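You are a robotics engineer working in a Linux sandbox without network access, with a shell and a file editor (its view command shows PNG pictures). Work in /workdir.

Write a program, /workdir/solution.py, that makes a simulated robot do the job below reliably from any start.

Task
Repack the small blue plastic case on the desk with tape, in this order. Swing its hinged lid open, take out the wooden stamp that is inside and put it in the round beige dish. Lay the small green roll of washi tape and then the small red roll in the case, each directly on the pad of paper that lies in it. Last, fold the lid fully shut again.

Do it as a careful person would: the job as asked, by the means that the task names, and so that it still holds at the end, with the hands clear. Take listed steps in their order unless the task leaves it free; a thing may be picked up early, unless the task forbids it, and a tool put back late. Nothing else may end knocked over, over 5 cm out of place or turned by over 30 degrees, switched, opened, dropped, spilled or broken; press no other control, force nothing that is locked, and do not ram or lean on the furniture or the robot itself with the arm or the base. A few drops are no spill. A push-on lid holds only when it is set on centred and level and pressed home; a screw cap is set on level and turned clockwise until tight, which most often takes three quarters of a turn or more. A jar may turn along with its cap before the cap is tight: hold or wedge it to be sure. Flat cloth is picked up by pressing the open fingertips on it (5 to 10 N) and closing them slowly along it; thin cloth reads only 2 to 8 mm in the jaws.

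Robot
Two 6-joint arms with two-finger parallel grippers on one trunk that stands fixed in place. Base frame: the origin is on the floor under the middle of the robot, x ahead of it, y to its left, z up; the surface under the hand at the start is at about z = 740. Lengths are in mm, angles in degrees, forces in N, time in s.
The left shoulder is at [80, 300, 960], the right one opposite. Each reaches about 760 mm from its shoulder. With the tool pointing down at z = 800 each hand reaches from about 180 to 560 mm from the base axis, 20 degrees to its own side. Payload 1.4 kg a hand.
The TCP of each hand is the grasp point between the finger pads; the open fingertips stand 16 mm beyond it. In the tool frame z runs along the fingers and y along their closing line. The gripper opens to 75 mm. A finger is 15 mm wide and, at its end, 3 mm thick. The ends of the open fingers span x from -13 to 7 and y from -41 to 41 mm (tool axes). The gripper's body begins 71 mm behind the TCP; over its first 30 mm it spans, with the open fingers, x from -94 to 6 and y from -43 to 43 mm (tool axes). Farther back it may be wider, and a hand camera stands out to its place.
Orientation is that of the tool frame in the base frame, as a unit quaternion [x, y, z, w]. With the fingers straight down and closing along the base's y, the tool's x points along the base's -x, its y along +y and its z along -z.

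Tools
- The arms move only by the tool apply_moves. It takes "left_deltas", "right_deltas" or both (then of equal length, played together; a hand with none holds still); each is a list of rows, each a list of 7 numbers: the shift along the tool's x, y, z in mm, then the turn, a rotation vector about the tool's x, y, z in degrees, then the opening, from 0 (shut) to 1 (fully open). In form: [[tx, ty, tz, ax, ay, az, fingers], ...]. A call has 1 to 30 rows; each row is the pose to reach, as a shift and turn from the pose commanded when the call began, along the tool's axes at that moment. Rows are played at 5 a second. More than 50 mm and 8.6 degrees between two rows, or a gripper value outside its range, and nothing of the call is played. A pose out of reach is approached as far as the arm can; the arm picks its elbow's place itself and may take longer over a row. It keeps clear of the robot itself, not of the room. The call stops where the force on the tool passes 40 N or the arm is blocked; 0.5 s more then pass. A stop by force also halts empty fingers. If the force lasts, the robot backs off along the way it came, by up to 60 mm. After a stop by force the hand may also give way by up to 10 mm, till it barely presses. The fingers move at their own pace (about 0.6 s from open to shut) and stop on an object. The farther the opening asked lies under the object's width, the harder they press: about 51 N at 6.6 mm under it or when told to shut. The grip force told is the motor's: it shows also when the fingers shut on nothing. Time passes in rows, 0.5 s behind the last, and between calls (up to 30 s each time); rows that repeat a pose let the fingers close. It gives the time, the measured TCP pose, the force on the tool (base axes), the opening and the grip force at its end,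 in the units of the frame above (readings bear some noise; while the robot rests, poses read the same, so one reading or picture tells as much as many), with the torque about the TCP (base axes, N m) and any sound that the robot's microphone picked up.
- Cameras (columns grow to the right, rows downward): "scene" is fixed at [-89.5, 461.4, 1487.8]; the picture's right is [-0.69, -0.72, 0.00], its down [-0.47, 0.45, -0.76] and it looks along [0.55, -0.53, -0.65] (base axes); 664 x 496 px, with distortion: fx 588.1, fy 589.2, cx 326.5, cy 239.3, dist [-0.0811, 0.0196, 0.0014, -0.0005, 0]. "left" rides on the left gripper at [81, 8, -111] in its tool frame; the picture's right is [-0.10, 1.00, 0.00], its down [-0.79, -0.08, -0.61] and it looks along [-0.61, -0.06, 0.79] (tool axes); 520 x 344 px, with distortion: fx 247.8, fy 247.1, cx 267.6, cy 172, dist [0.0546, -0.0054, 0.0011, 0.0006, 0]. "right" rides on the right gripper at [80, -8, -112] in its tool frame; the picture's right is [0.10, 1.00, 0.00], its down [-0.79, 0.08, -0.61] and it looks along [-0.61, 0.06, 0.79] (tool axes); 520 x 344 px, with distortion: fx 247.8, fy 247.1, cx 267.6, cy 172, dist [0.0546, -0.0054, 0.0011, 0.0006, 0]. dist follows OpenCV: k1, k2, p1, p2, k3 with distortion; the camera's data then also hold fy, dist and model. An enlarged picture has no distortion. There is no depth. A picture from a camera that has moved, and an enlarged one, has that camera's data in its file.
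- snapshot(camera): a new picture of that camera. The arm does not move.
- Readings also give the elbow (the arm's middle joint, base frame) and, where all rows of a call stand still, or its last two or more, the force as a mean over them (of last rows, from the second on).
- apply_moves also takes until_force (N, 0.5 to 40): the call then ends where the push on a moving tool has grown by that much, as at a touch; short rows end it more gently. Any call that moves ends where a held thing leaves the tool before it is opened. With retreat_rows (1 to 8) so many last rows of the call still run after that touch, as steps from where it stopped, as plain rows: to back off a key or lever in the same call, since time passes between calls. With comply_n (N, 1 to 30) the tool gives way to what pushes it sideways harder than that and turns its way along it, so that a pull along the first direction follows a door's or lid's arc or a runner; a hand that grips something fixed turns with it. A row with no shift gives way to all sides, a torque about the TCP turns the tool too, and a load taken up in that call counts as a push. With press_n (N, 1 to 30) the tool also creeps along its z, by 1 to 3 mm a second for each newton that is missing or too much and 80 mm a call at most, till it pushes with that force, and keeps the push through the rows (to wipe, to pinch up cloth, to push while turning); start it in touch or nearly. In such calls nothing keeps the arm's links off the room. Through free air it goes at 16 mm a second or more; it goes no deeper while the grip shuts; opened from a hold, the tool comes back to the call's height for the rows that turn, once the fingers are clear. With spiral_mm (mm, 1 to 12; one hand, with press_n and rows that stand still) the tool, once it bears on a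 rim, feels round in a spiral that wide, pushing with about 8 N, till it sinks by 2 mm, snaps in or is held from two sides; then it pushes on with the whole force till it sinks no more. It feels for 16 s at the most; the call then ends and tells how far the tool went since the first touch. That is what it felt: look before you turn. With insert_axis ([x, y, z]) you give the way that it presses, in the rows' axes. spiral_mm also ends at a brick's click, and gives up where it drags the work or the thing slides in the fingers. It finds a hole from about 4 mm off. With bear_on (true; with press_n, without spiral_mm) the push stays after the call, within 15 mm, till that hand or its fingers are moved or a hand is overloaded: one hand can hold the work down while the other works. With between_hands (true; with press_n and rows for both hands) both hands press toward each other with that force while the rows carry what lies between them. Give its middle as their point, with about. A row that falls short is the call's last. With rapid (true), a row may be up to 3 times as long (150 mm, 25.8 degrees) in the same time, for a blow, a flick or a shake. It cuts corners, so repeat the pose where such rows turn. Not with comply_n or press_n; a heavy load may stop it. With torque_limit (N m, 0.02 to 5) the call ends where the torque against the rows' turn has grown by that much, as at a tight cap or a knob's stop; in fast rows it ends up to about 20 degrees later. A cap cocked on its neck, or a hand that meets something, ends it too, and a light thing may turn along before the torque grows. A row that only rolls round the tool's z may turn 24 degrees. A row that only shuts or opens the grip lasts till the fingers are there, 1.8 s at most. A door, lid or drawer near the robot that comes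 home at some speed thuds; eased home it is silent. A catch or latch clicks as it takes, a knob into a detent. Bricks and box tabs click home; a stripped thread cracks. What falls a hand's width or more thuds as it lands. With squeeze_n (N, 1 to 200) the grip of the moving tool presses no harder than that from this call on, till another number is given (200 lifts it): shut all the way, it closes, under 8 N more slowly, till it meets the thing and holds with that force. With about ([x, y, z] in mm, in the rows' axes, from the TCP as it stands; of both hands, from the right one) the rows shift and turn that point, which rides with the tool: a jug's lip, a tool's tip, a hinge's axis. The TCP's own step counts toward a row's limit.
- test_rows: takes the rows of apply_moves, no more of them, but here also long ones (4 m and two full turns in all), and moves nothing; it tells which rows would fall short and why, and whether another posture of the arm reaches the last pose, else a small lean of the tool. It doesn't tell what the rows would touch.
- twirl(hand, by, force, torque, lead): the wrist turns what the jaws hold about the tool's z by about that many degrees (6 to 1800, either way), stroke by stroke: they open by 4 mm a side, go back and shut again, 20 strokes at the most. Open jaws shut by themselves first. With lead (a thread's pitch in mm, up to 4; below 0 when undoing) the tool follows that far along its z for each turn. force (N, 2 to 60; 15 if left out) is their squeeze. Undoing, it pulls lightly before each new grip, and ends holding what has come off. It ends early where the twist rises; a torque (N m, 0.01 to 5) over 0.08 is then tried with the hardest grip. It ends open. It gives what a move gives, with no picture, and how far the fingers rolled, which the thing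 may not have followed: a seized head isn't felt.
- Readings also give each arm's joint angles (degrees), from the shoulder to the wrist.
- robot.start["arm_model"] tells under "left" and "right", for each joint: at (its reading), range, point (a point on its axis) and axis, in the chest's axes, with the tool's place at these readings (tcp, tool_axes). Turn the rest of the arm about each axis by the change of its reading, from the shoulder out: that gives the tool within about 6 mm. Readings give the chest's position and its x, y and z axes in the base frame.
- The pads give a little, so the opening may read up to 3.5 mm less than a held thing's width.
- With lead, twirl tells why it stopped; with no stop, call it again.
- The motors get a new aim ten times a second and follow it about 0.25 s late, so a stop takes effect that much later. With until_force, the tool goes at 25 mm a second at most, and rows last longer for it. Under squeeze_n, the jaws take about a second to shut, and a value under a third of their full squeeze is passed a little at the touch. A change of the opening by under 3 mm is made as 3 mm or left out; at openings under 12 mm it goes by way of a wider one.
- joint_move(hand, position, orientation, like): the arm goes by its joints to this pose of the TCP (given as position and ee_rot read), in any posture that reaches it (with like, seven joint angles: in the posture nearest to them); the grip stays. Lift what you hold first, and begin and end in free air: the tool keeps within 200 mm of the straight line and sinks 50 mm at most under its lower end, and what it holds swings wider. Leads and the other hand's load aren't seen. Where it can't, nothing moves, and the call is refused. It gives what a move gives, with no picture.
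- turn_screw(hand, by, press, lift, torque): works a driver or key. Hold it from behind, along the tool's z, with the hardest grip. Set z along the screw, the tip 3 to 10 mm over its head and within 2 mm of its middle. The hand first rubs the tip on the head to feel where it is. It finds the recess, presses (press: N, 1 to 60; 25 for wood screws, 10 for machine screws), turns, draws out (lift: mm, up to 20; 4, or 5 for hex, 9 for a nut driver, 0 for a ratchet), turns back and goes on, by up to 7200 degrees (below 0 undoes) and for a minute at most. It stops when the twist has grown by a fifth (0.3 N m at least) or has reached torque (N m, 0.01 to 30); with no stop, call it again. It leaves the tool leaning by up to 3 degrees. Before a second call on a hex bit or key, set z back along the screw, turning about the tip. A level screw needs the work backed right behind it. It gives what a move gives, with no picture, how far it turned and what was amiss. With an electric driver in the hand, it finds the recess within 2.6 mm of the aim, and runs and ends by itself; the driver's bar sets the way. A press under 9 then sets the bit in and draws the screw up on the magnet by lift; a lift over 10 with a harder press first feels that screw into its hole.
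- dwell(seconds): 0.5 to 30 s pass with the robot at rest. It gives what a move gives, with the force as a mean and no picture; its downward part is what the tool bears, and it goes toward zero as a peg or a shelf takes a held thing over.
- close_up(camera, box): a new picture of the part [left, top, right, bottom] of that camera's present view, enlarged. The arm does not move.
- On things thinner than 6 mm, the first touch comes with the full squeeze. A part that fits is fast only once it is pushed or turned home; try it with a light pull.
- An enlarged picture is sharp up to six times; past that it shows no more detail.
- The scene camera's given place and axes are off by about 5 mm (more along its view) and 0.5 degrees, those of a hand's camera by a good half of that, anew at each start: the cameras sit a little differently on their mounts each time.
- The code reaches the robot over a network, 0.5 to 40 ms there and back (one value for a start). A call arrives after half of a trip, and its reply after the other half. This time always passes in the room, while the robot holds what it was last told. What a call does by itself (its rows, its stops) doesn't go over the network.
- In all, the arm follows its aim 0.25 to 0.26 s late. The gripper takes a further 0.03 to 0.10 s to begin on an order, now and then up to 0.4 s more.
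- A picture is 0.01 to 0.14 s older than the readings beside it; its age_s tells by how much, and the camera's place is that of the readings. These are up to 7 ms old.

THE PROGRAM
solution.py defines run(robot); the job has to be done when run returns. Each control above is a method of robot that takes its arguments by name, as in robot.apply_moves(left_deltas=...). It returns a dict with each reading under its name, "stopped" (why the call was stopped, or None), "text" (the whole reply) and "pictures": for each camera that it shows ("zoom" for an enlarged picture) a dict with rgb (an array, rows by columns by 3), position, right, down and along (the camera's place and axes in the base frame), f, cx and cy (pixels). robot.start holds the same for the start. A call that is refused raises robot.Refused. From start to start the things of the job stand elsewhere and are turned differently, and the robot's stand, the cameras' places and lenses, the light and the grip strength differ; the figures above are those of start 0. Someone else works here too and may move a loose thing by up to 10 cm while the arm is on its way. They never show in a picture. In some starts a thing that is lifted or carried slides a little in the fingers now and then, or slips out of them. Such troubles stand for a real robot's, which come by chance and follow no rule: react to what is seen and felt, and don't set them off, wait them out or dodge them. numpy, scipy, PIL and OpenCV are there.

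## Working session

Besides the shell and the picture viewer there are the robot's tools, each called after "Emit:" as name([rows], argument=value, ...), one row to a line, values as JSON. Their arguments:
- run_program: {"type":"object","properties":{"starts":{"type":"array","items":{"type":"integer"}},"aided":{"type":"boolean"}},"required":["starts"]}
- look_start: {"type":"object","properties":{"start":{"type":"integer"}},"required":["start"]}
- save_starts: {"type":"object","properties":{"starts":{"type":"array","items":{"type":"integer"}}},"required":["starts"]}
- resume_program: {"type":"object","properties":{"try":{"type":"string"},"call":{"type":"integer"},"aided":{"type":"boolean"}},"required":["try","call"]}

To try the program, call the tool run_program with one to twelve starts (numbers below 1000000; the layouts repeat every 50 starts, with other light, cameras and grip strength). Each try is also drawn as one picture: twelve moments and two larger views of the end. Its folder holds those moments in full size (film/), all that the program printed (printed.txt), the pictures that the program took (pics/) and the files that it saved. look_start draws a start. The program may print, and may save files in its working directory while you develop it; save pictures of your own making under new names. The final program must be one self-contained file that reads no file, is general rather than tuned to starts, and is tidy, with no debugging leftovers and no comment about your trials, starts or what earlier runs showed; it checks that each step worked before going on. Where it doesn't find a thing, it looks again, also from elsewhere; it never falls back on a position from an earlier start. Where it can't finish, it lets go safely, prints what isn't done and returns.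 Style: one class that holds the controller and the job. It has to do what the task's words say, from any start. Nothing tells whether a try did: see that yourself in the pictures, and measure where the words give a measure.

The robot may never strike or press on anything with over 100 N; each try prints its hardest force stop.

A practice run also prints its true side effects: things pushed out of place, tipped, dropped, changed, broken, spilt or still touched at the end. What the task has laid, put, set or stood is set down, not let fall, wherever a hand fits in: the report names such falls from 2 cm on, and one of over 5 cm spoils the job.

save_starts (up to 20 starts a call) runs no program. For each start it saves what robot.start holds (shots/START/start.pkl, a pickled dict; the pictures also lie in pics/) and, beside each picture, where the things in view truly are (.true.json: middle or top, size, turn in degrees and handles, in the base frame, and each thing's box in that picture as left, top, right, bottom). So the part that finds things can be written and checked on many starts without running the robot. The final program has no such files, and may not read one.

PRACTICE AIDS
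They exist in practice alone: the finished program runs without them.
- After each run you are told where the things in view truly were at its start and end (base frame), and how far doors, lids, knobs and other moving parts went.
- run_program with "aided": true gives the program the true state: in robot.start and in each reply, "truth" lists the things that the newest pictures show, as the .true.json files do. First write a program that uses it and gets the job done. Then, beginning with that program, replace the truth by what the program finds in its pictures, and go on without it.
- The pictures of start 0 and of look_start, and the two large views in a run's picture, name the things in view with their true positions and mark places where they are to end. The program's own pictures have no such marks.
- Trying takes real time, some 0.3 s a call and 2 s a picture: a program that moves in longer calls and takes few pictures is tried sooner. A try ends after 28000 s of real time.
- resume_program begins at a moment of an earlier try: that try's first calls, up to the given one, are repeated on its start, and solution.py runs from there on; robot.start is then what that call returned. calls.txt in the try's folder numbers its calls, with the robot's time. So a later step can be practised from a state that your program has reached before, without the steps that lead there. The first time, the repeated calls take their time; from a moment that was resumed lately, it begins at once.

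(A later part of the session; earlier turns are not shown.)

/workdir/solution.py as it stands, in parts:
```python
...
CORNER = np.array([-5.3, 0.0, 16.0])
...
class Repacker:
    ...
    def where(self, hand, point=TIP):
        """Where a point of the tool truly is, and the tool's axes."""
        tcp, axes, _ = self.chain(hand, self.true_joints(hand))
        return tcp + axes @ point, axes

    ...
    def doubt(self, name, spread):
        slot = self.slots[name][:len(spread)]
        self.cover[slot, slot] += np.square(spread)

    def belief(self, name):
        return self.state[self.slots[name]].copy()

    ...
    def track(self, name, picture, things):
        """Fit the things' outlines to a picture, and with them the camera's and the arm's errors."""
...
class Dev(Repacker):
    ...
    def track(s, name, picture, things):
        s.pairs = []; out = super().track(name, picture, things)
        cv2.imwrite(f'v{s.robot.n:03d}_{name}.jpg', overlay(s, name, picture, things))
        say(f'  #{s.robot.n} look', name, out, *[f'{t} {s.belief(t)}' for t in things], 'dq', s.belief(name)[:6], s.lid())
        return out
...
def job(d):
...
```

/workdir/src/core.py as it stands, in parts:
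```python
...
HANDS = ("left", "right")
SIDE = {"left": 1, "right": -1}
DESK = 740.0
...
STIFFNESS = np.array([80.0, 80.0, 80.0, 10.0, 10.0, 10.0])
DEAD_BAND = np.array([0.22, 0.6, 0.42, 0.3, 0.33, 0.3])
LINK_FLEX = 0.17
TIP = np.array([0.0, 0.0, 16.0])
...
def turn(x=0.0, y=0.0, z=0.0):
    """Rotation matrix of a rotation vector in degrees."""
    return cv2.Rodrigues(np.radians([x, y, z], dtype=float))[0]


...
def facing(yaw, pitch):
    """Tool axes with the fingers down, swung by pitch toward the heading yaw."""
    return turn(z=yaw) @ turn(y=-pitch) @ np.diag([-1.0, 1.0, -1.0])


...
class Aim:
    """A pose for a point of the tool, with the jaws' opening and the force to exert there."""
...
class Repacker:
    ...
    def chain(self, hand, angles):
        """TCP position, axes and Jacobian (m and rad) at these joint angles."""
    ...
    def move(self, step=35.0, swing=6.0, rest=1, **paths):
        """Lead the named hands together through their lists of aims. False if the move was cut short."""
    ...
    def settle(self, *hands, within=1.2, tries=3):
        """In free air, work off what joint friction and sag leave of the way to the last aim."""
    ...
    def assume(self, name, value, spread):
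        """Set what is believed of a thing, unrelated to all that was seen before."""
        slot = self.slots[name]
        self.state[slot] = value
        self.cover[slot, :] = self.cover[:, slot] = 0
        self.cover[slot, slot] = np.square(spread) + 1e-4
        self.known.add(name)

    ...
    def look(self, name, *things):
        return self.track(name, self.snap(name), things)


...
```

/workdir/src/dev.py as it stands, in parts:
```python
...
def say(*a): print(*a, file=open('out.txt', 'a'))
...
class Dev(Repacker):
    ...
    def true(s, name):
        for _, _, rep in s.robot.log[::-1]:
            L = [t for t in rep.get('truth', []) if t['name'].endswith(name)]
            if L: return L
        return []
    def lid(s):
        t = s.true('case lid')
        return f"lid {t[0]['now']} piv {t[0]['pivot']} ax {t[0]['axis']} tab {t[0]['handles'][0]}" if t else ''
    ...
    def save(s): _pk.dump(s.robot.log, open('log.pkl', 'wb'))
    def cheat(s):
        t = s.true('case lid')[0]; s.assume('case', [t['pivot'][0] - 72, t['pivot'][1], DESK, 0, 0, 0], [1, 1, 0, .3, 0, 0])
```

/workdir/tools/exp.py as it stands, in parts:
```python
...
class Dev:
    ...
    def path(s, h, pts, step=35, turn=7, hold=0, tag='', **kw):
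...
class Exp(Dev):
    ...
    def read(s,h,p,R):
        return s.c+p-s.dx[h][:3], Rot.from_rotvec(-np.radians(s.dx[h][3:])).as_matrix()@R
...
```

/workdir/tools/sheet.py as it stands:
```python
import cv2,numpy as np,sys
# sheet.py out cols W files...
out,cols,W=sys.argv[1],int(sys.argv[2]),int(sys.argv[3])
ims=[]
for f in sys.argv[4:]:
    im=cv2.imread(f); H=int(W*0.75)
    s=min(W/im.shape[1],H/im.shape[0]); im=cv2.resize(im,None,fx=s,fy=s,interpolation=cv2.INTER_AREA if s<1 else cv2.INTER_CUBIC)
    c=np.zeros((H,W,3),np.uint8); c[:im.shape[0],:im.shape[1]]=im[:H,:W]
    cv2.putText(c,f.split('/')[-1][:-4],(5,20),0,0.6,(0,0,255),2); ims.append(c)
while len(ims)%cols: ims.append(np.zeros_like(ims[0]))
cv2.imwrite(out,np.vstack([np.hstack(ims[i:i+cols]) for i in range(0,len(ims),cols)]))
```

```bash
cd /workdir; cat runs/027_start1/out.txt | cut -c1-250; python3 tools/sheet.py view/a.png 4 480 runs/027_start1/v*.jpg
```

```text
  #1 2.4 l tip [352.9  71.4 859.6] err [-2.1 -3.5 -0.4] defl 6 F [0.0, -0.7, 1.8] w 75.0 0.0
  #2 look left {'case': 141} case [460.1  20.  740.    0.   -0.    0. ] dq [ 0.6 -1.5  0.4  2.3  0.4 -1.1] lid -0.0 piv [532.0, 20.0, 797.0] ax [0.0, 1.0, 0.0] tab [384.0, 20.0, 798.0]
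  #3 4.8 l tip [369.2 136.1 829.9] err [-0.9  1.1 -0. ] defl 0 F [1.9, -2.0, 0.5] w 75.0 0.0
  #4 look left {'case': 103} case [460.2  19.9 740.   -0.    0.    0. ] dq [-0.  -2.   1.1  1.1 -0.3 -2.2] lid -0.0 piv [532.0, 20.0, 797.0] ax [0.0, 1.0, 0.0] tab [384.0, 20.0, 798.0]
  #5 7.3 l tip [414.4 145.7 814.4] err [-0.8  0.7 -0.5] defl 2 F [-3.7, -0.8, 1.1] w 0.0 39.2
  #6 look left {'case': 83} case [460.4  19.6 740.    0.    0.   -0. ] dq [-0.2 -1.4  1.5 -0.6  0.4 -2.6] lid -0.0 piv [532.0, 20.0, 797.0] ax [0.0, 1.0, 0.0] tab [384.0, 20.0, 798.0]
  #7 9.9 r tip [350.7 -36.1 862.3] err [-4.7 -0.7  2.3] defl 7 F [-2.2, -3.7, 0.2] w 75.0 0.2
  #8 look right {'case': 147} case [460.4  19.7 740.    0.    0.   -0. ] dq [-0.7 -0.7  0.   1.4 -0.2 -0.3] lid -0.0 piv [532.0, 20.0, 797.0] ax [0.0, 1.0, 0.0] tab [384.0, 20.0, 798.0]
  #9 12.4 r tip [368.9 -95.9 828.1] err [-1.5 -0.6 -1.9] defl 4 F [2.6, 2.1, -1.2] w 75.0 0.1
  #10 look right {'case': 98} case [460.4  19.7 740.    0.    0.   -0. ] dq [-0.4 -0.3 -0.5  2.   0.3 -0. ] lid -0.0 piv [532.0, 20.0, 797.0] ax [0.0, 1.0, 0.0] tab [384.0, 20.0, 798.0]
  #11 14.8 r tip [ 415.2 -104.   814.7] err [-0.3  1.2 -0.4] defl 2 F [-4.0, 1.1, 0.4] w 0.0 35.3
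  #12 look right {'case': 101} case [460.3  19.7 740.   -0.1  -0.   -0. ] dq [ 0.1 -0.1 -0.6  1.6  1.4  0.5] lid -0.0 piv [532.0, 20.0, 797.0] ax [0.0, 1.0, 0.0] tab [384.0, 20.0, 798.0]
  #13 16.4 l tip [415.9 114.6 764.9] err [ 0.5  1.3 -0.9] defl 6 F [1.1, 0.7, 1.4] w 0.0 39.3
  #13 16.4 r tip [412.4 -75.6 765.4] err [-2.9 -1.9 -0.5] defl 5 F [-5.4, -0.4, 2.4] w 0.0 34.6
  #14 17.4 l tip [414.6 113.  764.8] err [-0.7 -0.1 -1.2] defl 5 F [0.4, 0.6, 1.5] w 0.0 39.0
  #14 17.4 r tip [413.2 -73.8 763.9] err [-2.1 -0.1 -2. ] defl 3 F [-2.5, 0.6, 1.5] w 0.0 34.9
  #15 18.3 l tip [412.8 112.5 764.3] err [-2.5 -0.6 -1.6] defl 3 F [0.8, -0.3, -0.7] w 0.0 39.3
  #15 18.3 r tip [417.4 -73.4 767.2] err [2.2 0.3 1.2] defl 3 F [-2.8, 0.7, 1.0] w 0.0 35.1
  #16 19.2 l tip [414.7 114.3 765.6] err [-0.5  1.2 -0.3] defl 3 F [-1.8, -0.6, 1.2] w 0.0 39.2
  #16 19.2 r tip [416.3 -72.3 765.8] err [ 1.1  1.4 -0.2] defl 2 F [2.3, 1.2, -1.7] w 0.0 35.0
  #17 20.6 l tip [415.1 105.5 767.1] err [-0.2  2.3  1.2] defl 5 F [-2.9, 0.6, 1.4] w 0.0 39.2
  #17 20.6 r tip [415.3 -66.4 766. ] err [ 0.  -2.6  0.2] defl 5 F [-3.6, -2.1, 1.9] w 0.0 34.7
  #18 22.3 l tip [415.6 108.7 764.1] err [ 0.3  5.4 -1.6] defl 36 F [-1.8, 8.8, 2.0] w 0.0 39.4
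  #18 22.3 r tip [416.  -69.3 763.7] err [ 0.6 -5.4 -2. ] defl 38 F [0.9, -9.2, 1.6] w 0.0 35.5
lid -0.0 piv [532.0, 19.0, 797.0] ax [-0.01, 1.0, 0.0] tab [384.0, 19.0, 798.0]
  #20 25.7 l tip [366.1  73.6 879.2] err [  3.1 -28.4  20.7] defl 6 F [4.1, 1.1, -0.6] w 0.0 39.5
  #20 25.7 r tip [367.  -35.6 880.9] err [ 4.1 27.  22.5] defl 6 F [2.9, 0.7, -1.2] w 0.0 34.7
lid -0.0 piv [530.0, 27.0, 797.0] ax [-0.08, 1.0, 0.0] tab [383.0, 15.0, 798.0]
  #22 28.1 l tip [385.5  77.  866. ] err [ -5.2 -25.2  13.8] defl 3 F [-4.6, 0.3, 1.0] w 0.0 38.6
  #22 28.1 r tip [386.7 -36.  866.7] err [-3.9 26.8 14.5] defl 3 F [-5.4, -0.4, 0.3] w 0.0 34.3
lid -0.0 piv [530.0, 27.0, 797.0] ax [-0.08, 1.0, 0.0] tab [383.0, 15.0, 798.0]
  #24 30.7 l tip [391.3 137.5 851.9] err [ 0.1 -0.6  1. ] defl 2 F [-3.5, -1.5, 0.9] w 0.0 39.0
  #24 30.7 r tip [390.3 -96.3 849. ] err [-0.9  2.4 -1.9] defl 4 F [7.0, 0.1, -1.3] w 0.0 35.3
  #25 look left {'case': 0} case [291.3  19.7 740.    0.   90.    0. ] dq [-0.2 -1.4  1.5 -0.6  0.4 -2.6] lid -0.0 piv [530.0, 27.0, 797.0] ax [-0.08, 1.0, 0.0] tab [383.0, 15.0, 798.0]
  #26 look right {'case': 14} case [294.6  17.5 740.   -0.8  90.5  -0. ] dq [ 0.1 -0.1 -0.6  1.6  1.3  0.5] lid -0.0 piv [530.0, 27.0, 797.0] ax [-0.08, 1.0, 0.0] tab [383.0, 15.0, 798.0]
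  #28 33.7 l tip [439.1  76.7 801. ] err [3.1 0.1 5.5] defl 4 F [4.0, 1.3, -0.6] w 0.0 39.2
  #29 34.6 l tip [439.3  75.9 801.6] err [ 3.2 -0.7  6. ] defl 13 F [0.4, 2.1, 3.3] w 0.0 39.3
  #30 35.6 l tip [439.8  71.7 801.1] err [ 3.7 -5.   5.6] defl 19 F [4.3, 0.6, 2.8] w 0.0 39.6
  #31 36.5 l tip [425.8  81.2 785.2] err [-9.9  4.  -9.7] defl 7 F [-1.1, 0.5, 0.6] w 0.0 39.7
  #32 39.4 r tip [401.4  17.  931.4] err [-2.4  1.   0.7] defl 3 F [-4.8, -6.3, -2.3] w 60.5 0.1
  #33 look right {'case': 19} case [294.6  20.7 740.   -1.9  91.7  -0. ] dq [0.9 0.1 0.2 2.8 0.6 0.8] lid -0.0 piv [530.0, 0.0, 797.0] ax [-0.13, 0.99, 0.0] tab [384.0, -19.0, 798.0]
  #34 41.1 r tip [407.7  16.2 893.5] err [-2.2 -0.9 -1.7] defl 4 F [-0.4, 0.9, 0.4] w 17.5 0.1
  #35 42.0 r tip [409.5  16.7 894.4] err [-0.4 -0.5 -0.8] defl 4 F [-5.3, -7.0, -1.2] w 17.5 0.0
  #36 look right {'case': 0} case [294.6  20.7 740.   -1.9  91.7  -0. ] dq [0.9 0.1 0.2 2.8 0.6 0.8] lid -0.0 piv [530.0, 0.0, 797.0] ax [-0.13, 0.99, 0.0] tab [384.0, -19.0, 798.0]
  #37 43.0 r tip [409.3  16.6 890.2] err [-0.5 -0.6 -1. ] defl 5 F [0.8, 0.7, 2.1] w 17.5 0.0
  #38 43.9 r tip [409.4  16.1 891. ] err [-0.4 -1.  -0.2] defl 4 F [-5.0, -4.6, -1.4] w 17.5 0.1
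  #39 45.3 r tip [410.   17.3 883.6] err [0.5 0.2 2.4] defl 6 F [1.5, 1.0, 1.6] w 17.5 0.0
  #40 46.8 r tip [404.9  16.9 862.8] err [ -4.   -0.  -18.3] defl 10 F [0.1, -0.1, 2.8] w 17.5 0.1
per N 3.607796109656917 P 24.391622288313947
  #42 47.5 r tip [404.7  16.9 860.1] err  defl 0 F [0.6, 2.0, 3.0] w 17.5 0.0 STOP None
lid -0.0 piv [530.0, 0.0, 797.0] ax [-0.13, 0.99, 0.0] tab [384.0, -19.0, 798.0]
  #44 48.3 r tip [404.3  16.3 859.6] err  defl 0 F [-1.4, -1.2, 2.4] w 20.5 0.1 STOP None
```

View /workdir/runs/027_start1/film.png

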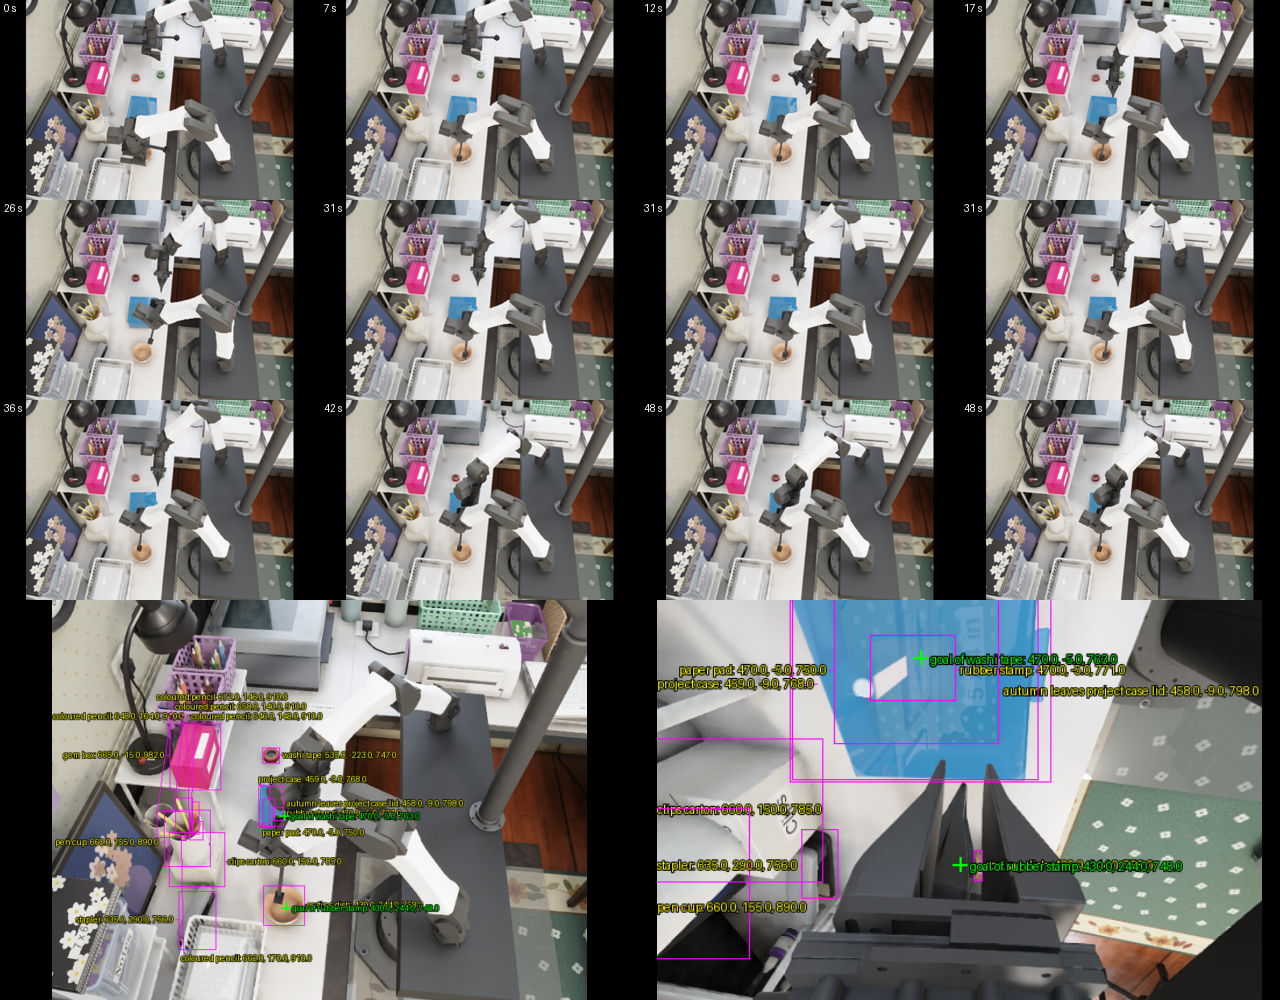

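View /workdir/view/a.png

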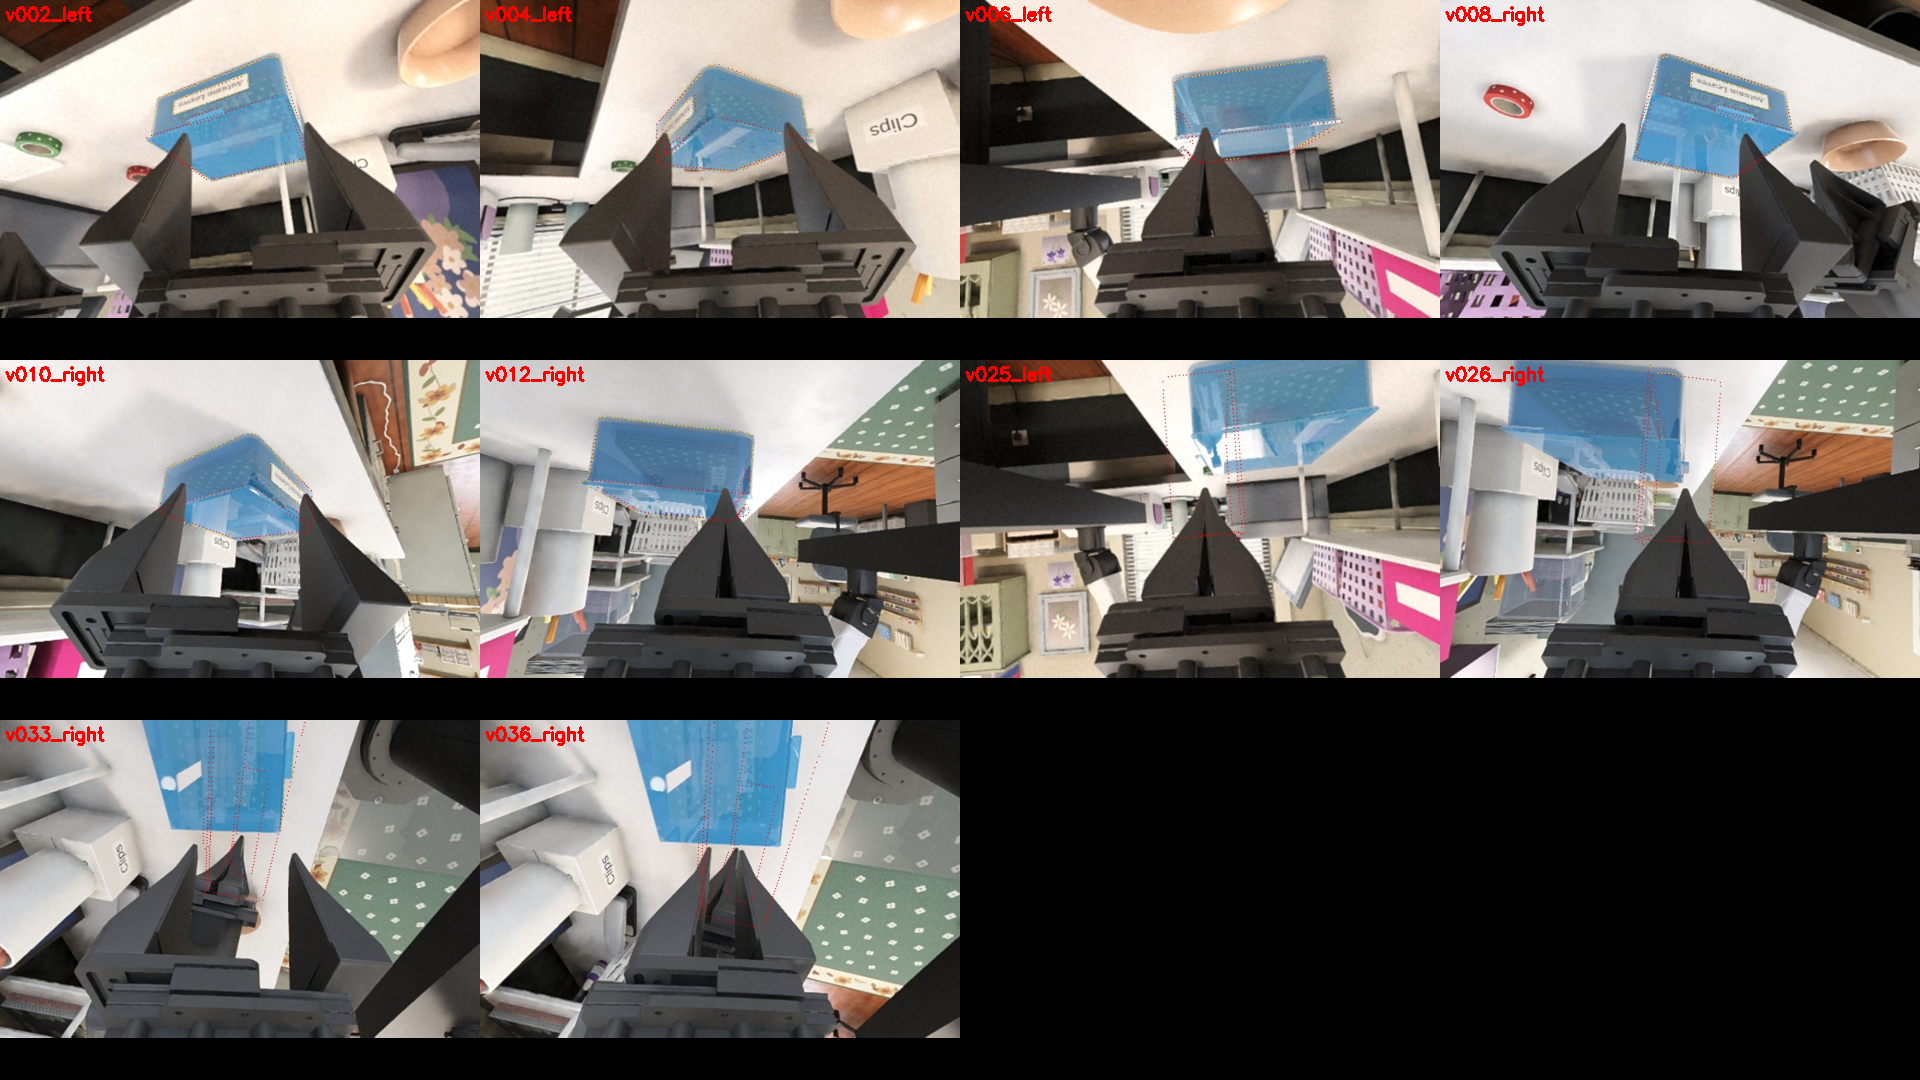

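```bash
cd /workdir; cat > tools/replay.py <<'EOF'
import pickle,sys,os
class Replay:
    class Refused(Exception): pass
    def __init__(s,run):
        s.log=pickle.load(open(f'/workdir/runs/{run}/log.pkl','rb')); s.start=s.log[0][2]; s.i=0
    def __getattr__(s,name):
        def f(**kw):
            s.i+=1
            if s.i>=len(s.log): raise StopIteration
            assert s.log[s.i][0]==name,(s.i,name,s.log[s.i][0])
            return s.log[s.i][2]
        return f
def load(*files):
    g={}
    exec(''.join(open(f).read() for f in files),g); return g
EOF
mkdir -p /tmp/rp; cd /tmp/rp; rm -f *; cat > /tmp/a.py <<'EOF'
import sys; sys.path.insert(0,'/workdir/tools')
from replay import *
g=load('/workdir/runs/027_start1/solution.py'); globals().update(g)
r=Replay('027_start1'); d=Dev(r)
def snap(h,old=d.snap):
    p=old(h)
    if r.i==19:
        print('before',d.where(h,CORNER)[0],d.belief(h)); d.doubt(h,[.5]*6); d.track(h,p,['case']); print('after',d.where(h,CORNER)[0],d.belief(h),d.sent[h]-d.joints[h]); print(d.where(h)[1][:,2]); raise StopIteration
    return p
d.snap=snap
try: job(d)
except StopIteration: pass
print(r.log[42][2]['text'])
EOF
python3 /tmp/a.py; python3 /workdir/tools/sheet.py /workdir/view/a.png 2 900 v019_right.jpg /workdir/runs/027_start1/pics/021_right.png
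```

```text
before [415.1 -67.4 767.5] [ 0.1 -0.1 -0.6  1.6  1.4  0.5  0.1 -0.1 -0.  -0.1  0.3  0.2]
after [416.9 -62.7 769. ] [ 0.5  0.2 -1.3  1.5  1.1  0.8  0.1 -0.2 -0.  -0.1  0.2  0.2] [ 2.5  0.1 -1.4 -3.5 -5.8  0.2]
[ 0.   0.8 -0.7]
t: 47.5
left_position: [426.3, 92.9, 789.3]
left_ee_rot: [0.632, 0.663, -0.305, 0.26]
left_force: [-1.1, 0.6, 1.0]
left_moment: [-0.29, 0.04, -0.02]
left_width: 0.0
left_grip_force: 39.1
left_joint angles: [17.1, 37.7, 0.0, 106.2, 21.4, 44.6, -63.9]
left_elbow: [233.1, 247.1, 1169.0]
right_position: [415.2, 22.2, 877.0]
right_ee_rot: [-0.696, 0.713, -0.047, 0.068]
right_force: [0.6, 2.0, 3.0]
right_moment: [0.21, -0.05, 0.01]
right_width: 17.5
right_grip_force: 0.0
right_joint angles: [47.7, 51.7, 0.0, 53.8, 67.0, 95.8, -41.4]
right_elbow: [213.1, -132.0, 1124.0]
right hand out of reach, approached as far as the arm can: row 1 (row 1: the arm would meet the other arm; short by 5.0 mm and 0.0 degrees)
right joints allow a turn about the tool's z of: [160.0, 0.0]
chest position: [0.1, 0.1, 960.1]
chest axes: [[1.0, 0.0, 0.0], [0.0, 1.0, 0.0], [0.0, 0.0, 1.0]][ WARN:0@0.021] global loadsave.cpp:275 findDecoder imread_('/workdir/runs/027_start1/pics/021_right.png'): can't open/read file: check file path/integrity
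Traceback (most recent call last):
  File "/workdir/tools/sheet.py", line 7, in <module>
    s=min(W/im.shape[1],H/im.shape[0]); im=cv2.resize(im,None,fx=s,fy=s,interpolation=cv2.INTER_AREA if s<1 else cv2.INTER_CUBIC)
            ^^^^^^^^
AttributeError: 'NoneType' object has no attribute 'shape'
```

View /workdir/view/a.png

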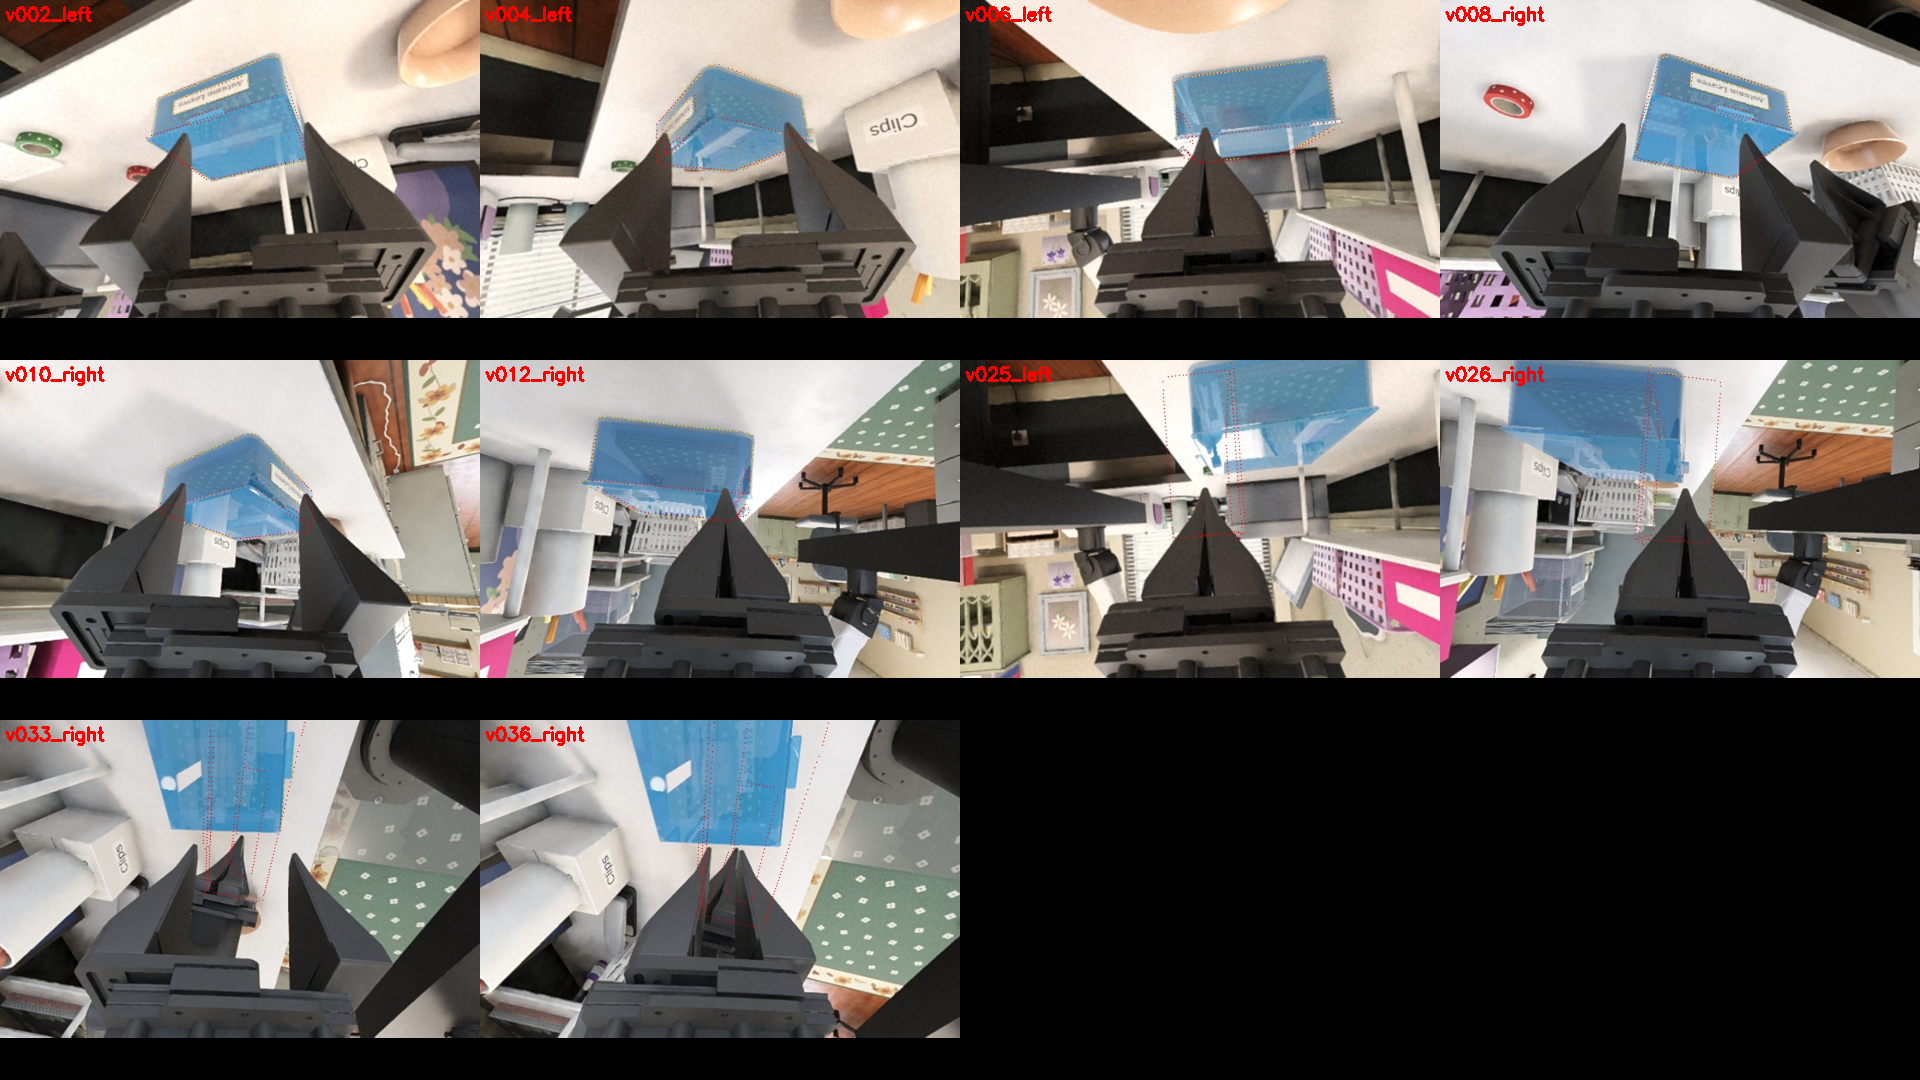

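```bash
cd /workdir; ls runs/027_start1/pics/*.png | tr '\n' ' '; python3 tools/sheet.py view/a.png 2 800 /tmp/rp/v019_right.jpg $(ls runs/027_start1/pics/*right.png | sed -n 6p)
```

```text
runs/027_start1/pics/000_left.png runs/027_start1/pics/000_right.png runs/027_start1/pics/000_scene.png runs/027_start1/pics/002_left.png runs/027_start1/pics/004_left.png runs/027_start1/pics/007_left.png runs/027_start1/pics/009_right.png runs/027_start1/pics/012_right.png runs/027_start1/pics/014_right.png runs/027_start1/pics/022_right.png runs/027_start1/pics/025_right.png runs/027_start1/pics/027_right.png runs/027_start1/pics/030_left.png runs/027_start1/pics/031_right.png runs/027_start1/pics/032_scene.png runs/027_start1/pics/039_right.png runs/027_start1/pics/043_right.png runs/027_start1/pics/048_right.png runs/027_start1/pics/051_right.png runs/027_start1/pics/053_right.png 
```

View /workdir/view/a.png

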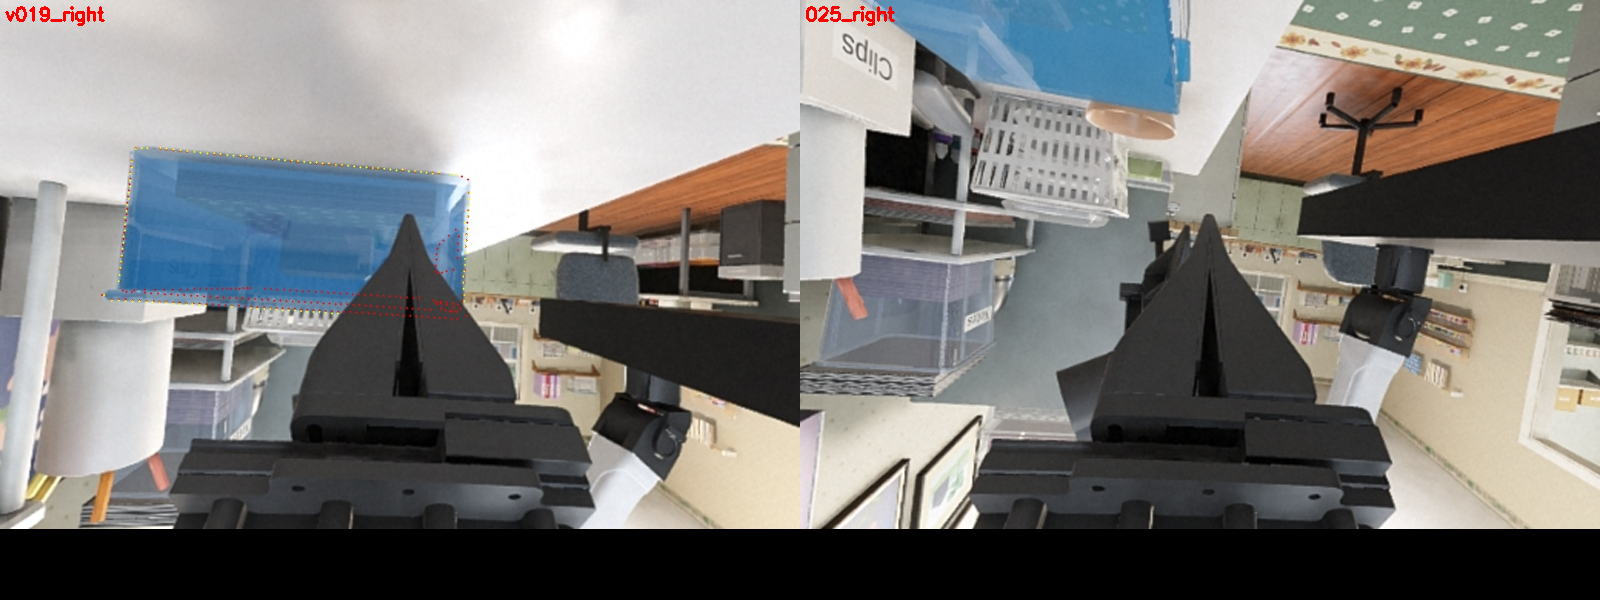

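```bash
cd /workdir; sed -i 's/^LINK_FLEX = 0.17/LINK_FLEX = 0.12/' src/core.py; cat > src/s1.py <<'EOF'

def clamp_axes(h, lean=42, yaw=0): return turn(z=yaw) @ turn(x=-SIDE[h] * lean) @ facing(0, 5)
def survey(d):
    d.cheat(); C = d.on_case
    for h in HANDS:
        s = SIDE[h]
        d.move(**{h: Aim(C([-105, 55 * s, 120]), facing(-15 * s, 25), 75)}, rest=2); d.look(h, 'case')
        d.move(**{h: Aim(C([-70, 105 * s, 100]), clamp_axes(h), 60)}, rest=2); d.look(h, 'case')
def pair(d, x, z, gap, f, y0, down=0):
    return {h: Aim([x, y0 + SIDE[h] * (80 + gap), DESK + z], clamp_axes(h), 60, [0, 30 * SIDE[h], 16], [0, -SIDE[h] * f, -down]) for h in HANDS}
def pairs(d, L):
    P = [pair(d, *a) for a in L]; return {h: [p[h] for p in P] for h in HANDS}
def run(robot):
    d = Dev(robot)
    try: job(d)
    finally: d.save()
def job(d):
    survey(d); c = d.belief('case'); cx, cy = c[:2]
    d.move(**pair(d, cx - 48, 36, 10, 0, cy), step=15); d.settle(*HANDS, within=2)
    d.move(**pair(d, cx - 48, 36, 0, 0, cy), step=4); d.move(**pair(d, cx - 48, 36, 0, 6, cy), step=10)
    d.snap('right'); say(d.lid())
    x1 = max(cx - 85, 335)
    for a in [(cx - 55, 70, 0, 6, cy, -.7), (cx - 70, 100, 0, 6, cy, -.7), (x1 - 18, 126, 0, 6, cy, -1.3)]:
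        d.move(**pair(d, *a), step=8); d.snap('right'); say(d.lid())
    d.move(**pairs(d, [(x1 - 18, 123, 0, 6, cy, 1), (x1 + 18, 118, 0, 6, cy, 1)]), step=6); d.snap('right'); say(d.lid())
    d.move(**pairs(d, [(x1 + 18, 118, 0, 0, cy), (x1 + 18, 130, 45, 0, cy)]), step=10)
    d.assume('case', [x1 + 18 - 36 - 70, cy, DESK, 0, 90, 0], [8, 6, .5, 4, 2, 0])
    for h in HANDS: d.look(h, 'case')
    d.snap('scene'); C = d.on_case; yaw = d.belief('case')[3]
    h = 'right' if cy < 40 else 'left'; o = 'left' if h == 'right' else 'right'; s = SIDE[h]
    d.move(**{o: Aim(C([-130, -230 * s, 30]), facing(0, 10), 75)})
    Rp = turn(z=yaw) @ turn(y=-10) @ facing(-90 * s, 0); w = 18
    def pry(z, w, F=(0, 0, 0), zc=29): return Aim(C([-70 - z, 0, zc]), Rp, w, [0, -s * (w / 2 + 3), 16], turn(z=yaw) @ F)
    d.move(**{h: [Aim(C([-125, 110 * s, 30]), facing(-90 * s, 30)), pry(45, 60, zc=5)]}, rest=2); d.look(h, 'case')
    d.move(**{h: pry(14, w)}, step=15, rest=2); d.settle(h); d.look(h, 'case')
    d.move(**{h: pry(10, w)}, step=15); d.settle(h)
    d.move(**{h: pry(0, w)}, step=4); d.move(**{h: pry(0, w, [0, 0, -6])}, step=10); d.snap(h)
    J = d.chain(h, d.joints[h])[2]; F = np.array([.08, 0, -1]); per = np.linalg.norm((J @ (J.T @ np.r_[F, 0, 0, 0] / STIFFNESS))[:3]) * 1000; P = min(33, 88 / per); say('per N', per, 'P', P)
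    d.move(**{h: pry(0, w, F * P)}, step=12, rest=2); d.snap(h); say(d.lid())
    for w2 in (21, 24, 27, 30, 34, 38, 44):
        d.move(**{h: pry(0, w2, F * P)}, rest=1); d.snap(h); say(w2, d.lid())
        if d.true('case lid')[0]['now'] > 2: break
    d.move(**{h: pry(0, w2)}, step=15); d.move(**{h: pry(40, w2)}, step=15); d.snap(h); say(d.lid())
    d.robot.dwell(seconds=5); d.snap(h); say(d.lid())
EOF
cat src/core.py src/dev.py src/s1.py > solution.py
```

```text
(no output)
```

Emit:
run_program(starts=[1], aided=true)

```text
start 1: the program ran to its end; ended at 63 s after 58 calls; force stops 0; side effects: project case was pushed out of place; picture: runs/028_start1/film.png
truly, at the start (base frame, mm): autumn leaves project case lid middle [459.0, 20.0, 798.0], turned to -0.0 degrees (shut 0.0, open 170.0); rubber stamp middle [460.0, 20.0, 771.0], turned -180.0 degrees; sorting dish middle [430.0, 244.0, 758.0], turned -64.0 degrees; washi tape middle [390.0, -263.0, 747.0], turned -9.0 degrees; paper pad middle [460.0, 20.0, 750.0], turned -90.0 degrees; washi tape middle [535.0, -223.0, 747.0], turned 105.0 degrees; class card middle [400.0, -380.0, 741.0], turned -180.0 degrees; sequin packet middle [536.0, 435.0, 875.0], turned 179.0 degrees; sequin packet middle [532.0, 437.0, 846.0], turned 180.0 degrees; sequin packet middle [536.0, 436.0, 817.0], turned 178.0 degrees; basket middle [535.0, 440.0, 802.0], turned -90.0 degrees; sequin packet middle [531.0, 443.0, 788.0], turned -179.0 degrees; sequin packet middle [532.0, 439.0, 759.0], turned -178.0 degrees; stapler arm middle [635.0, 289.0, 781.0], turned to -0.0 degrees (shut 0.0, open 9.0); stapler middle [635.0, 290.0, 756.0], turned -100.0 degrees; coloured pencil middle [648.0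, 164.0, 910.0], turned -176.0 degrees
truly, at the end (base frame, mm): autumn leaves project case lid middle [407.0, 17.0, 798.0], turned to -0.0 degrees (shut 0.0, open 170.0); rubber stamp middle [449.0, 15.0, 771.0], turned 178.0 degrees; sorting dish middle [430.0, 244.0, 758.0], turned -64.0 degrees; washi tape middle [390.0, -263.0, 747.0], turned -9.0 degrees; paper pad middle [419.0, 17.0, 750.0], turned -92.0 degrees; washi tape middle [535.0, -223.0, 747.0], turned 105.0 degrees; project case middle [409.0, 17.0, 768.0], turned -92.0 degrees; sequin packet middle [536.0, 435.0, 875.0], turned 179.0 degrees; sequin packet middle [532.0, 437.0, 846.0], turned 180.0 degrees; gem box middle [665.0, -15.0, 982.0], turned -90.0 degrees; coloured pencil middle [646.0, 148.0, 910.0], turned -117.0 degrees; sequin packet middle [536.0, 436.0, 817.0], turned 178.0 degrees; coloured pencil middle [648.0, 164.0, 910.0], turned -176.0 degrees; coloured pencil middle [658.0, 140.0, 910.0], turned -56.0 degrees; coloured pencil middle [662.0, 170.0, 910.0], turned 124.0 degrees; pen cup middle [660.0, 155.0, 890.0], turned 180.0 degrees
truly, parts that move: autumn leaves project case lid turns from 0 (shut) to 170 (open) degrees: -0 at the start, -0 to -0 on the way, -0 at the end; stapler arm turns from 0 (shut) to 9 (open) degrees: -0 at the start, -0 to -0 on the way, -0 at the end
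```

```bash
cd /workdir; cat runs/028_start1/out.txt | cut -c1-200 | tail -n +9
```

```text
  #9 12.1 l tip [411.1  87.  795.8] err [-1.  -0.5 -0.3] defl 3 F [-3.7, 0.7, 1.0] w 60.0 0.1
  #9 12.1 r tip [410.9 -47.1 796.5] err [-1.2  0.7  0.4] defl 4 F [-1.7, -0.8, 1.1] w 60.0 0.0
  #10 13.5 l tip [411.8  78.9 794.5] err [-0.4  1.3 -1.5] defl 3 F [-1.2, 0.5, 0.7] w 60.0 0.3
  #10 13.5 r tip [410.3 -38.4 796.9] err [-1.8 -0.6  0.8] defl 5 F [-3.1, -0.6, 0.9] w 60.0 0.0
  #11 15.0 l tip [411.9  79.4 794. ] err [-0.3  1.8 -2. ] defl 27 F [-2.8, 6.7, 1.1] w 60.5 2.7
  #11 15.0 r tip [410.9 -38.8 795.5] err [-1.3 -1.  -0.5] defl 27 F [0.6, -7.2, 1.7] w 60.5 2.9
lid -0.0 piv [532.0, 20.0, 797.0] ax [0.0, 1.0, 0.0] tab [384.0, 19.0, 798.0]
  #13 16.7 l tip [403.3  79.6 825.9] err [-1.9  1.9 -4. ] defl 33 F [2.2, 7.2, -3.6] w 60.5 3.1
  #13 16.7 r tip [407.5 -38.9 828.9] err [ 2.2 -1.1 -1.2] defl 32 F [5.1, -4.4, -2.3] w 60.5 2.7
lid -0.0 piv [530.0, 22.0, 794.0] ax [-0.02, 1.0, 0.0] tab [388.0, 19.0, 837.0]
  #15 18.5 l tip [389.2  79.1 855.4] err [-1.   1.4 -4.5] defl 31 F [3.5, 6.9, -3.9] w 60.5 3.1
  #15 18.5 r tip [392.1 -39.8 858.5] err [ 1.8 -1.9 -1.6] defl 31 F [2.6, -6.9, -2.3] w 60.5 2.6
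lid -0.0 piv [507.0, 18.0, 786.0] ax [0.0, 1.0, 0.0] tab [384.0, 19.0, 869.0]
  #17 20.4 l tip [358.3  81.5 884.6] err [ 1.1  3.8 -1.4] defl 31 F [3.8, 6.3, -0.3] w 60.5 2.7
  #17 20.4 r tip [359.8 -38.6 887.3] err [ 2.6 -0.9  1.2] defl 29 F [5.2, -6.0, -2.6] w 60.5 2.5
lid -0.0 piv [440.0, 17.0, 765.0] ax [0.04, 1.0, 0.0] tab [371.0, 19.0, 896.0]
  #19 23.2 l tip [387.6  79.4 873.9] err [-5.3  1.7 -4.1] defl 22 F [-5.7, 5.3, 1.1] w 60.2 2.2
  #19 23.2 r tip [388.5 -40.1 871.2] err [-4.5 -2.1 -6.7] defl 24 F [-5.0, -5.9, 0.2] w 60.5 2.5
lid -0.0 piv [489.0, 14.0, 777.0] ax [0.04, 1.0, 0.0] tab [390.0, 18.0, 887.0]
  #21 25.8 l tip [392.4 124.3 885.7] err [-0.7  1.6 -4.3] defl 9 F [0.7, -0.7, -2.9] w 60.0 0.0
  #21 25.8 r tip [392.7 -83.4 888.3] err [-0.5 -0.5 -1.7] defl 4 F [3.8, 2.5, -0.7] w 60.0 0.1
  #22 look left {'case': 59} case [284.4  22.5 740.1   0.3  90.4  -0. ] dq [-0.4 -2.   1.2  0.9 -0.2 -2.3] lid -0.0 piv [485.0, 15.0, 797.0] ax [0.03, 1.0, 0.0] tab [337.0, 20.0, 798.0]
  #23 look right {'case': 31} case [283.9  22.1 740.    0.1  90.8  -0. ] dq [ 0.2 -0.2 -0.8  2.   1.3  0.8] lid -0.0 piv [485.0, 15.0, 797.0] ax [0.03, 1.0, 0.0] tab [337.0, 20.0, 798.0]
  #25 28.4 l tip [384.1 253.  937.6] err [-2.1  0.7 -1.9] defl 7 F [0.1, 0.8, -2.6] w 75.0 0.1
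  #26 33.7 r tip [393.1  21.9 932.9] err [-1.1 -0.4  2.3] defl 5 F [-7.1, -9.5, -3.5] w 60.0 0.2
  #27 look right {'case': 31} case [283.9  22.5 739.9  -0.4  90.6   0. ] dq [ 0.2 -0.2 -1.1  1.5  1.3 -0. ] lid -0.0 piv [485.0, 15.0, 797.0] ax [0.03, 1.0, 0.0] tab [337.0, 20.0, 798.0]
  #28 35.4 r tip [394.1  20.4 891.2] err [-2.  -1.2 -4.5] defl 7 F [4.8, 5.9, 0.3] w 18.2 0.0
  #29 36.3 r tip [396.   21.7 894.8] err [-0.2 -0.2 -0.9] defl 9 F [-0.9, 0.4, -1.5] w 18.2 0.1
  #30 look right {'case': 33} case [284.1  22.7 739.9  -0.4  90.6   0. ] dq [ 0.5 -0.4 -0.6  1.3  1.6  0.3] lid -0.0 piv [485.0, 15.0, 797.0] ax [0.03, 1.0, 0.0] tab [337.0, 20.0, 798.0]
  #31 37.3 r tip [395.9  22.8 890.7] err [-0.7  0.7 -1. ] defl 5 F [-0.4, -0.7, -1.3] w 18.2 0.1
  #32 38.2 r tip [396.9  21.5 894.8] err [ 0.3 -0.6  3.2] defl 4 F [-3.9, -2.9, -0.5] w 18.2 0.0
  #33 39.1 r tip [395.7  21.9 889.2] err [-0.9  0.  -2.5] defl 3 F [1.4, 1.9, 1.5] w 18.2 0.0
  #34 40.1 r tip [396.7  22.2 893.5] err [0.1 0.2 1.9] defl 3 F [-3.8, -4.6, -0.5] w 18.2 0.0
  #35 41.4 r tip [397.   22.3 883.2] err [0.6 0.4 1.5] defl 5 F [3.6, 5.1, 1.5] w 18.2 0.0
  #36 42.9 r tip [390.   20.1 859.8] err [ -5.8  -1.6 -21.8] defl 4 F [-3.5, -4.5, -0.3] w 18.2 0.1
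per N 3.267416728467511 P 26.932591497526516
  #38 46.1 r tip [376.5  15.  809.6] err [-17.6  -6.  -71.9] defl 26 F [-3.8, -4.8, 7.7] w 18.2 0.1
lid -0.0 piv [485.0, 15.0, 797.0] ax [0.03, 1.0, 0.0] tab [337.0, 20.0, 798.0]
  #40 47.5 r tip [377.   14.9 809.5] err [-18.6  -6.2 -72.2] defl 23 F [-0.7, 0.9, 8.2] w 21.2 0.0
21 lid -0.0 piv [485.0, 15.0, 797.0] ax [0.03, 1.0, 0.0] tab [337.0, 20.0, 798.0]
  #42 48.5 r tip [378.2  14.6 809.4] err [-18.9  -6.4 -72.6] defl 22 F [-4.7, -3.5, 5.9] w 24.2 0.3
24 lid -0.0 piv [484.0, 15.0, 797.0] ax [0.03, 1.0, 0.0] tab [336.0, 20.0, 798.0]
  #44 49.4 r tip [378.9  14.  809.1] err [-19.5  -7.  -73.1] defl 22 F [-2.6, -1.3, 6.0] w 27.2 0.4
27 lid -0.0 piv [483.0, 15.0, 797.0] ax [0.03, 1.0, 0.0] tab [335.0, 20.0, 798.0]
  #46 50.4 r tip [379.9  13.8 809.3] err [-19.9  -7.3 -73.1] defl 22 F [-5.3, -4.2, 6.2] w 30.2 0.6
30 lid -0.0 piv [483.0, 15.0, 797.0] ax [0.03, 1.0, 0.0] tab [335.0, 20.0, 798.0]
  #48 51.3 r tip [381.5  13.6 809.4] err [-20.3  -7.4 -73.4] defl 22 F [-5.6, -3.8, 5.2] w 34.5 0.8
34 lid -0.0 piv [482.0, 15.0, 797.0] ax [0.03, 1.0, 0.0] tab [334.0, 20.0, 798.0]
  #50 52.2 r tip [382.7  13.3 809.4] err [-21.1  -7.7 -73.7] defl 23 F [-2.8, 0.4, 6.8] w 38.5 1.2
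38 lid -0.0 piv [481.0, 15.0, 797.0] ax [0.03, 1.0, 0.0] tab [334.0, 20.0, 798.0]
  #52 53.2 r tip [383.9  12.8 809.3] err [-22.8  -8.1 -74.4] defl 23 F [-6.6, -3.6, 6.0] w 43.8 0.9
44 lid -0.0 piv [480.0, 15.0, 797.0] ax [0.03, 1.0, 0.0] tab [332.0, 19.0, 798.0]
  #54 56.1 r tip [410.   18.4 873.2] err [  1.1  -3.2 -10.7] defl 8 F [2.8, 3.2, -1.9] w 43.5 0.0
  #55 57.5 r tip [412.1  20.9 928.7] err [ 2.4 -1.2  4.8] defl 6 F [1.4, 2.3, 1.0] w 43.5 0.0
lid -0.0 piv [480.0, 15.0, 797.0] ax [0.03, 1.0, 0.0] tab [333.0, 19.0, 798.0]
lid -0.0 piv [480.0, 15.0, 797.0] ax [0.03, 1.0, 0.0] tab [333.0, 19.0, 798.0]
```

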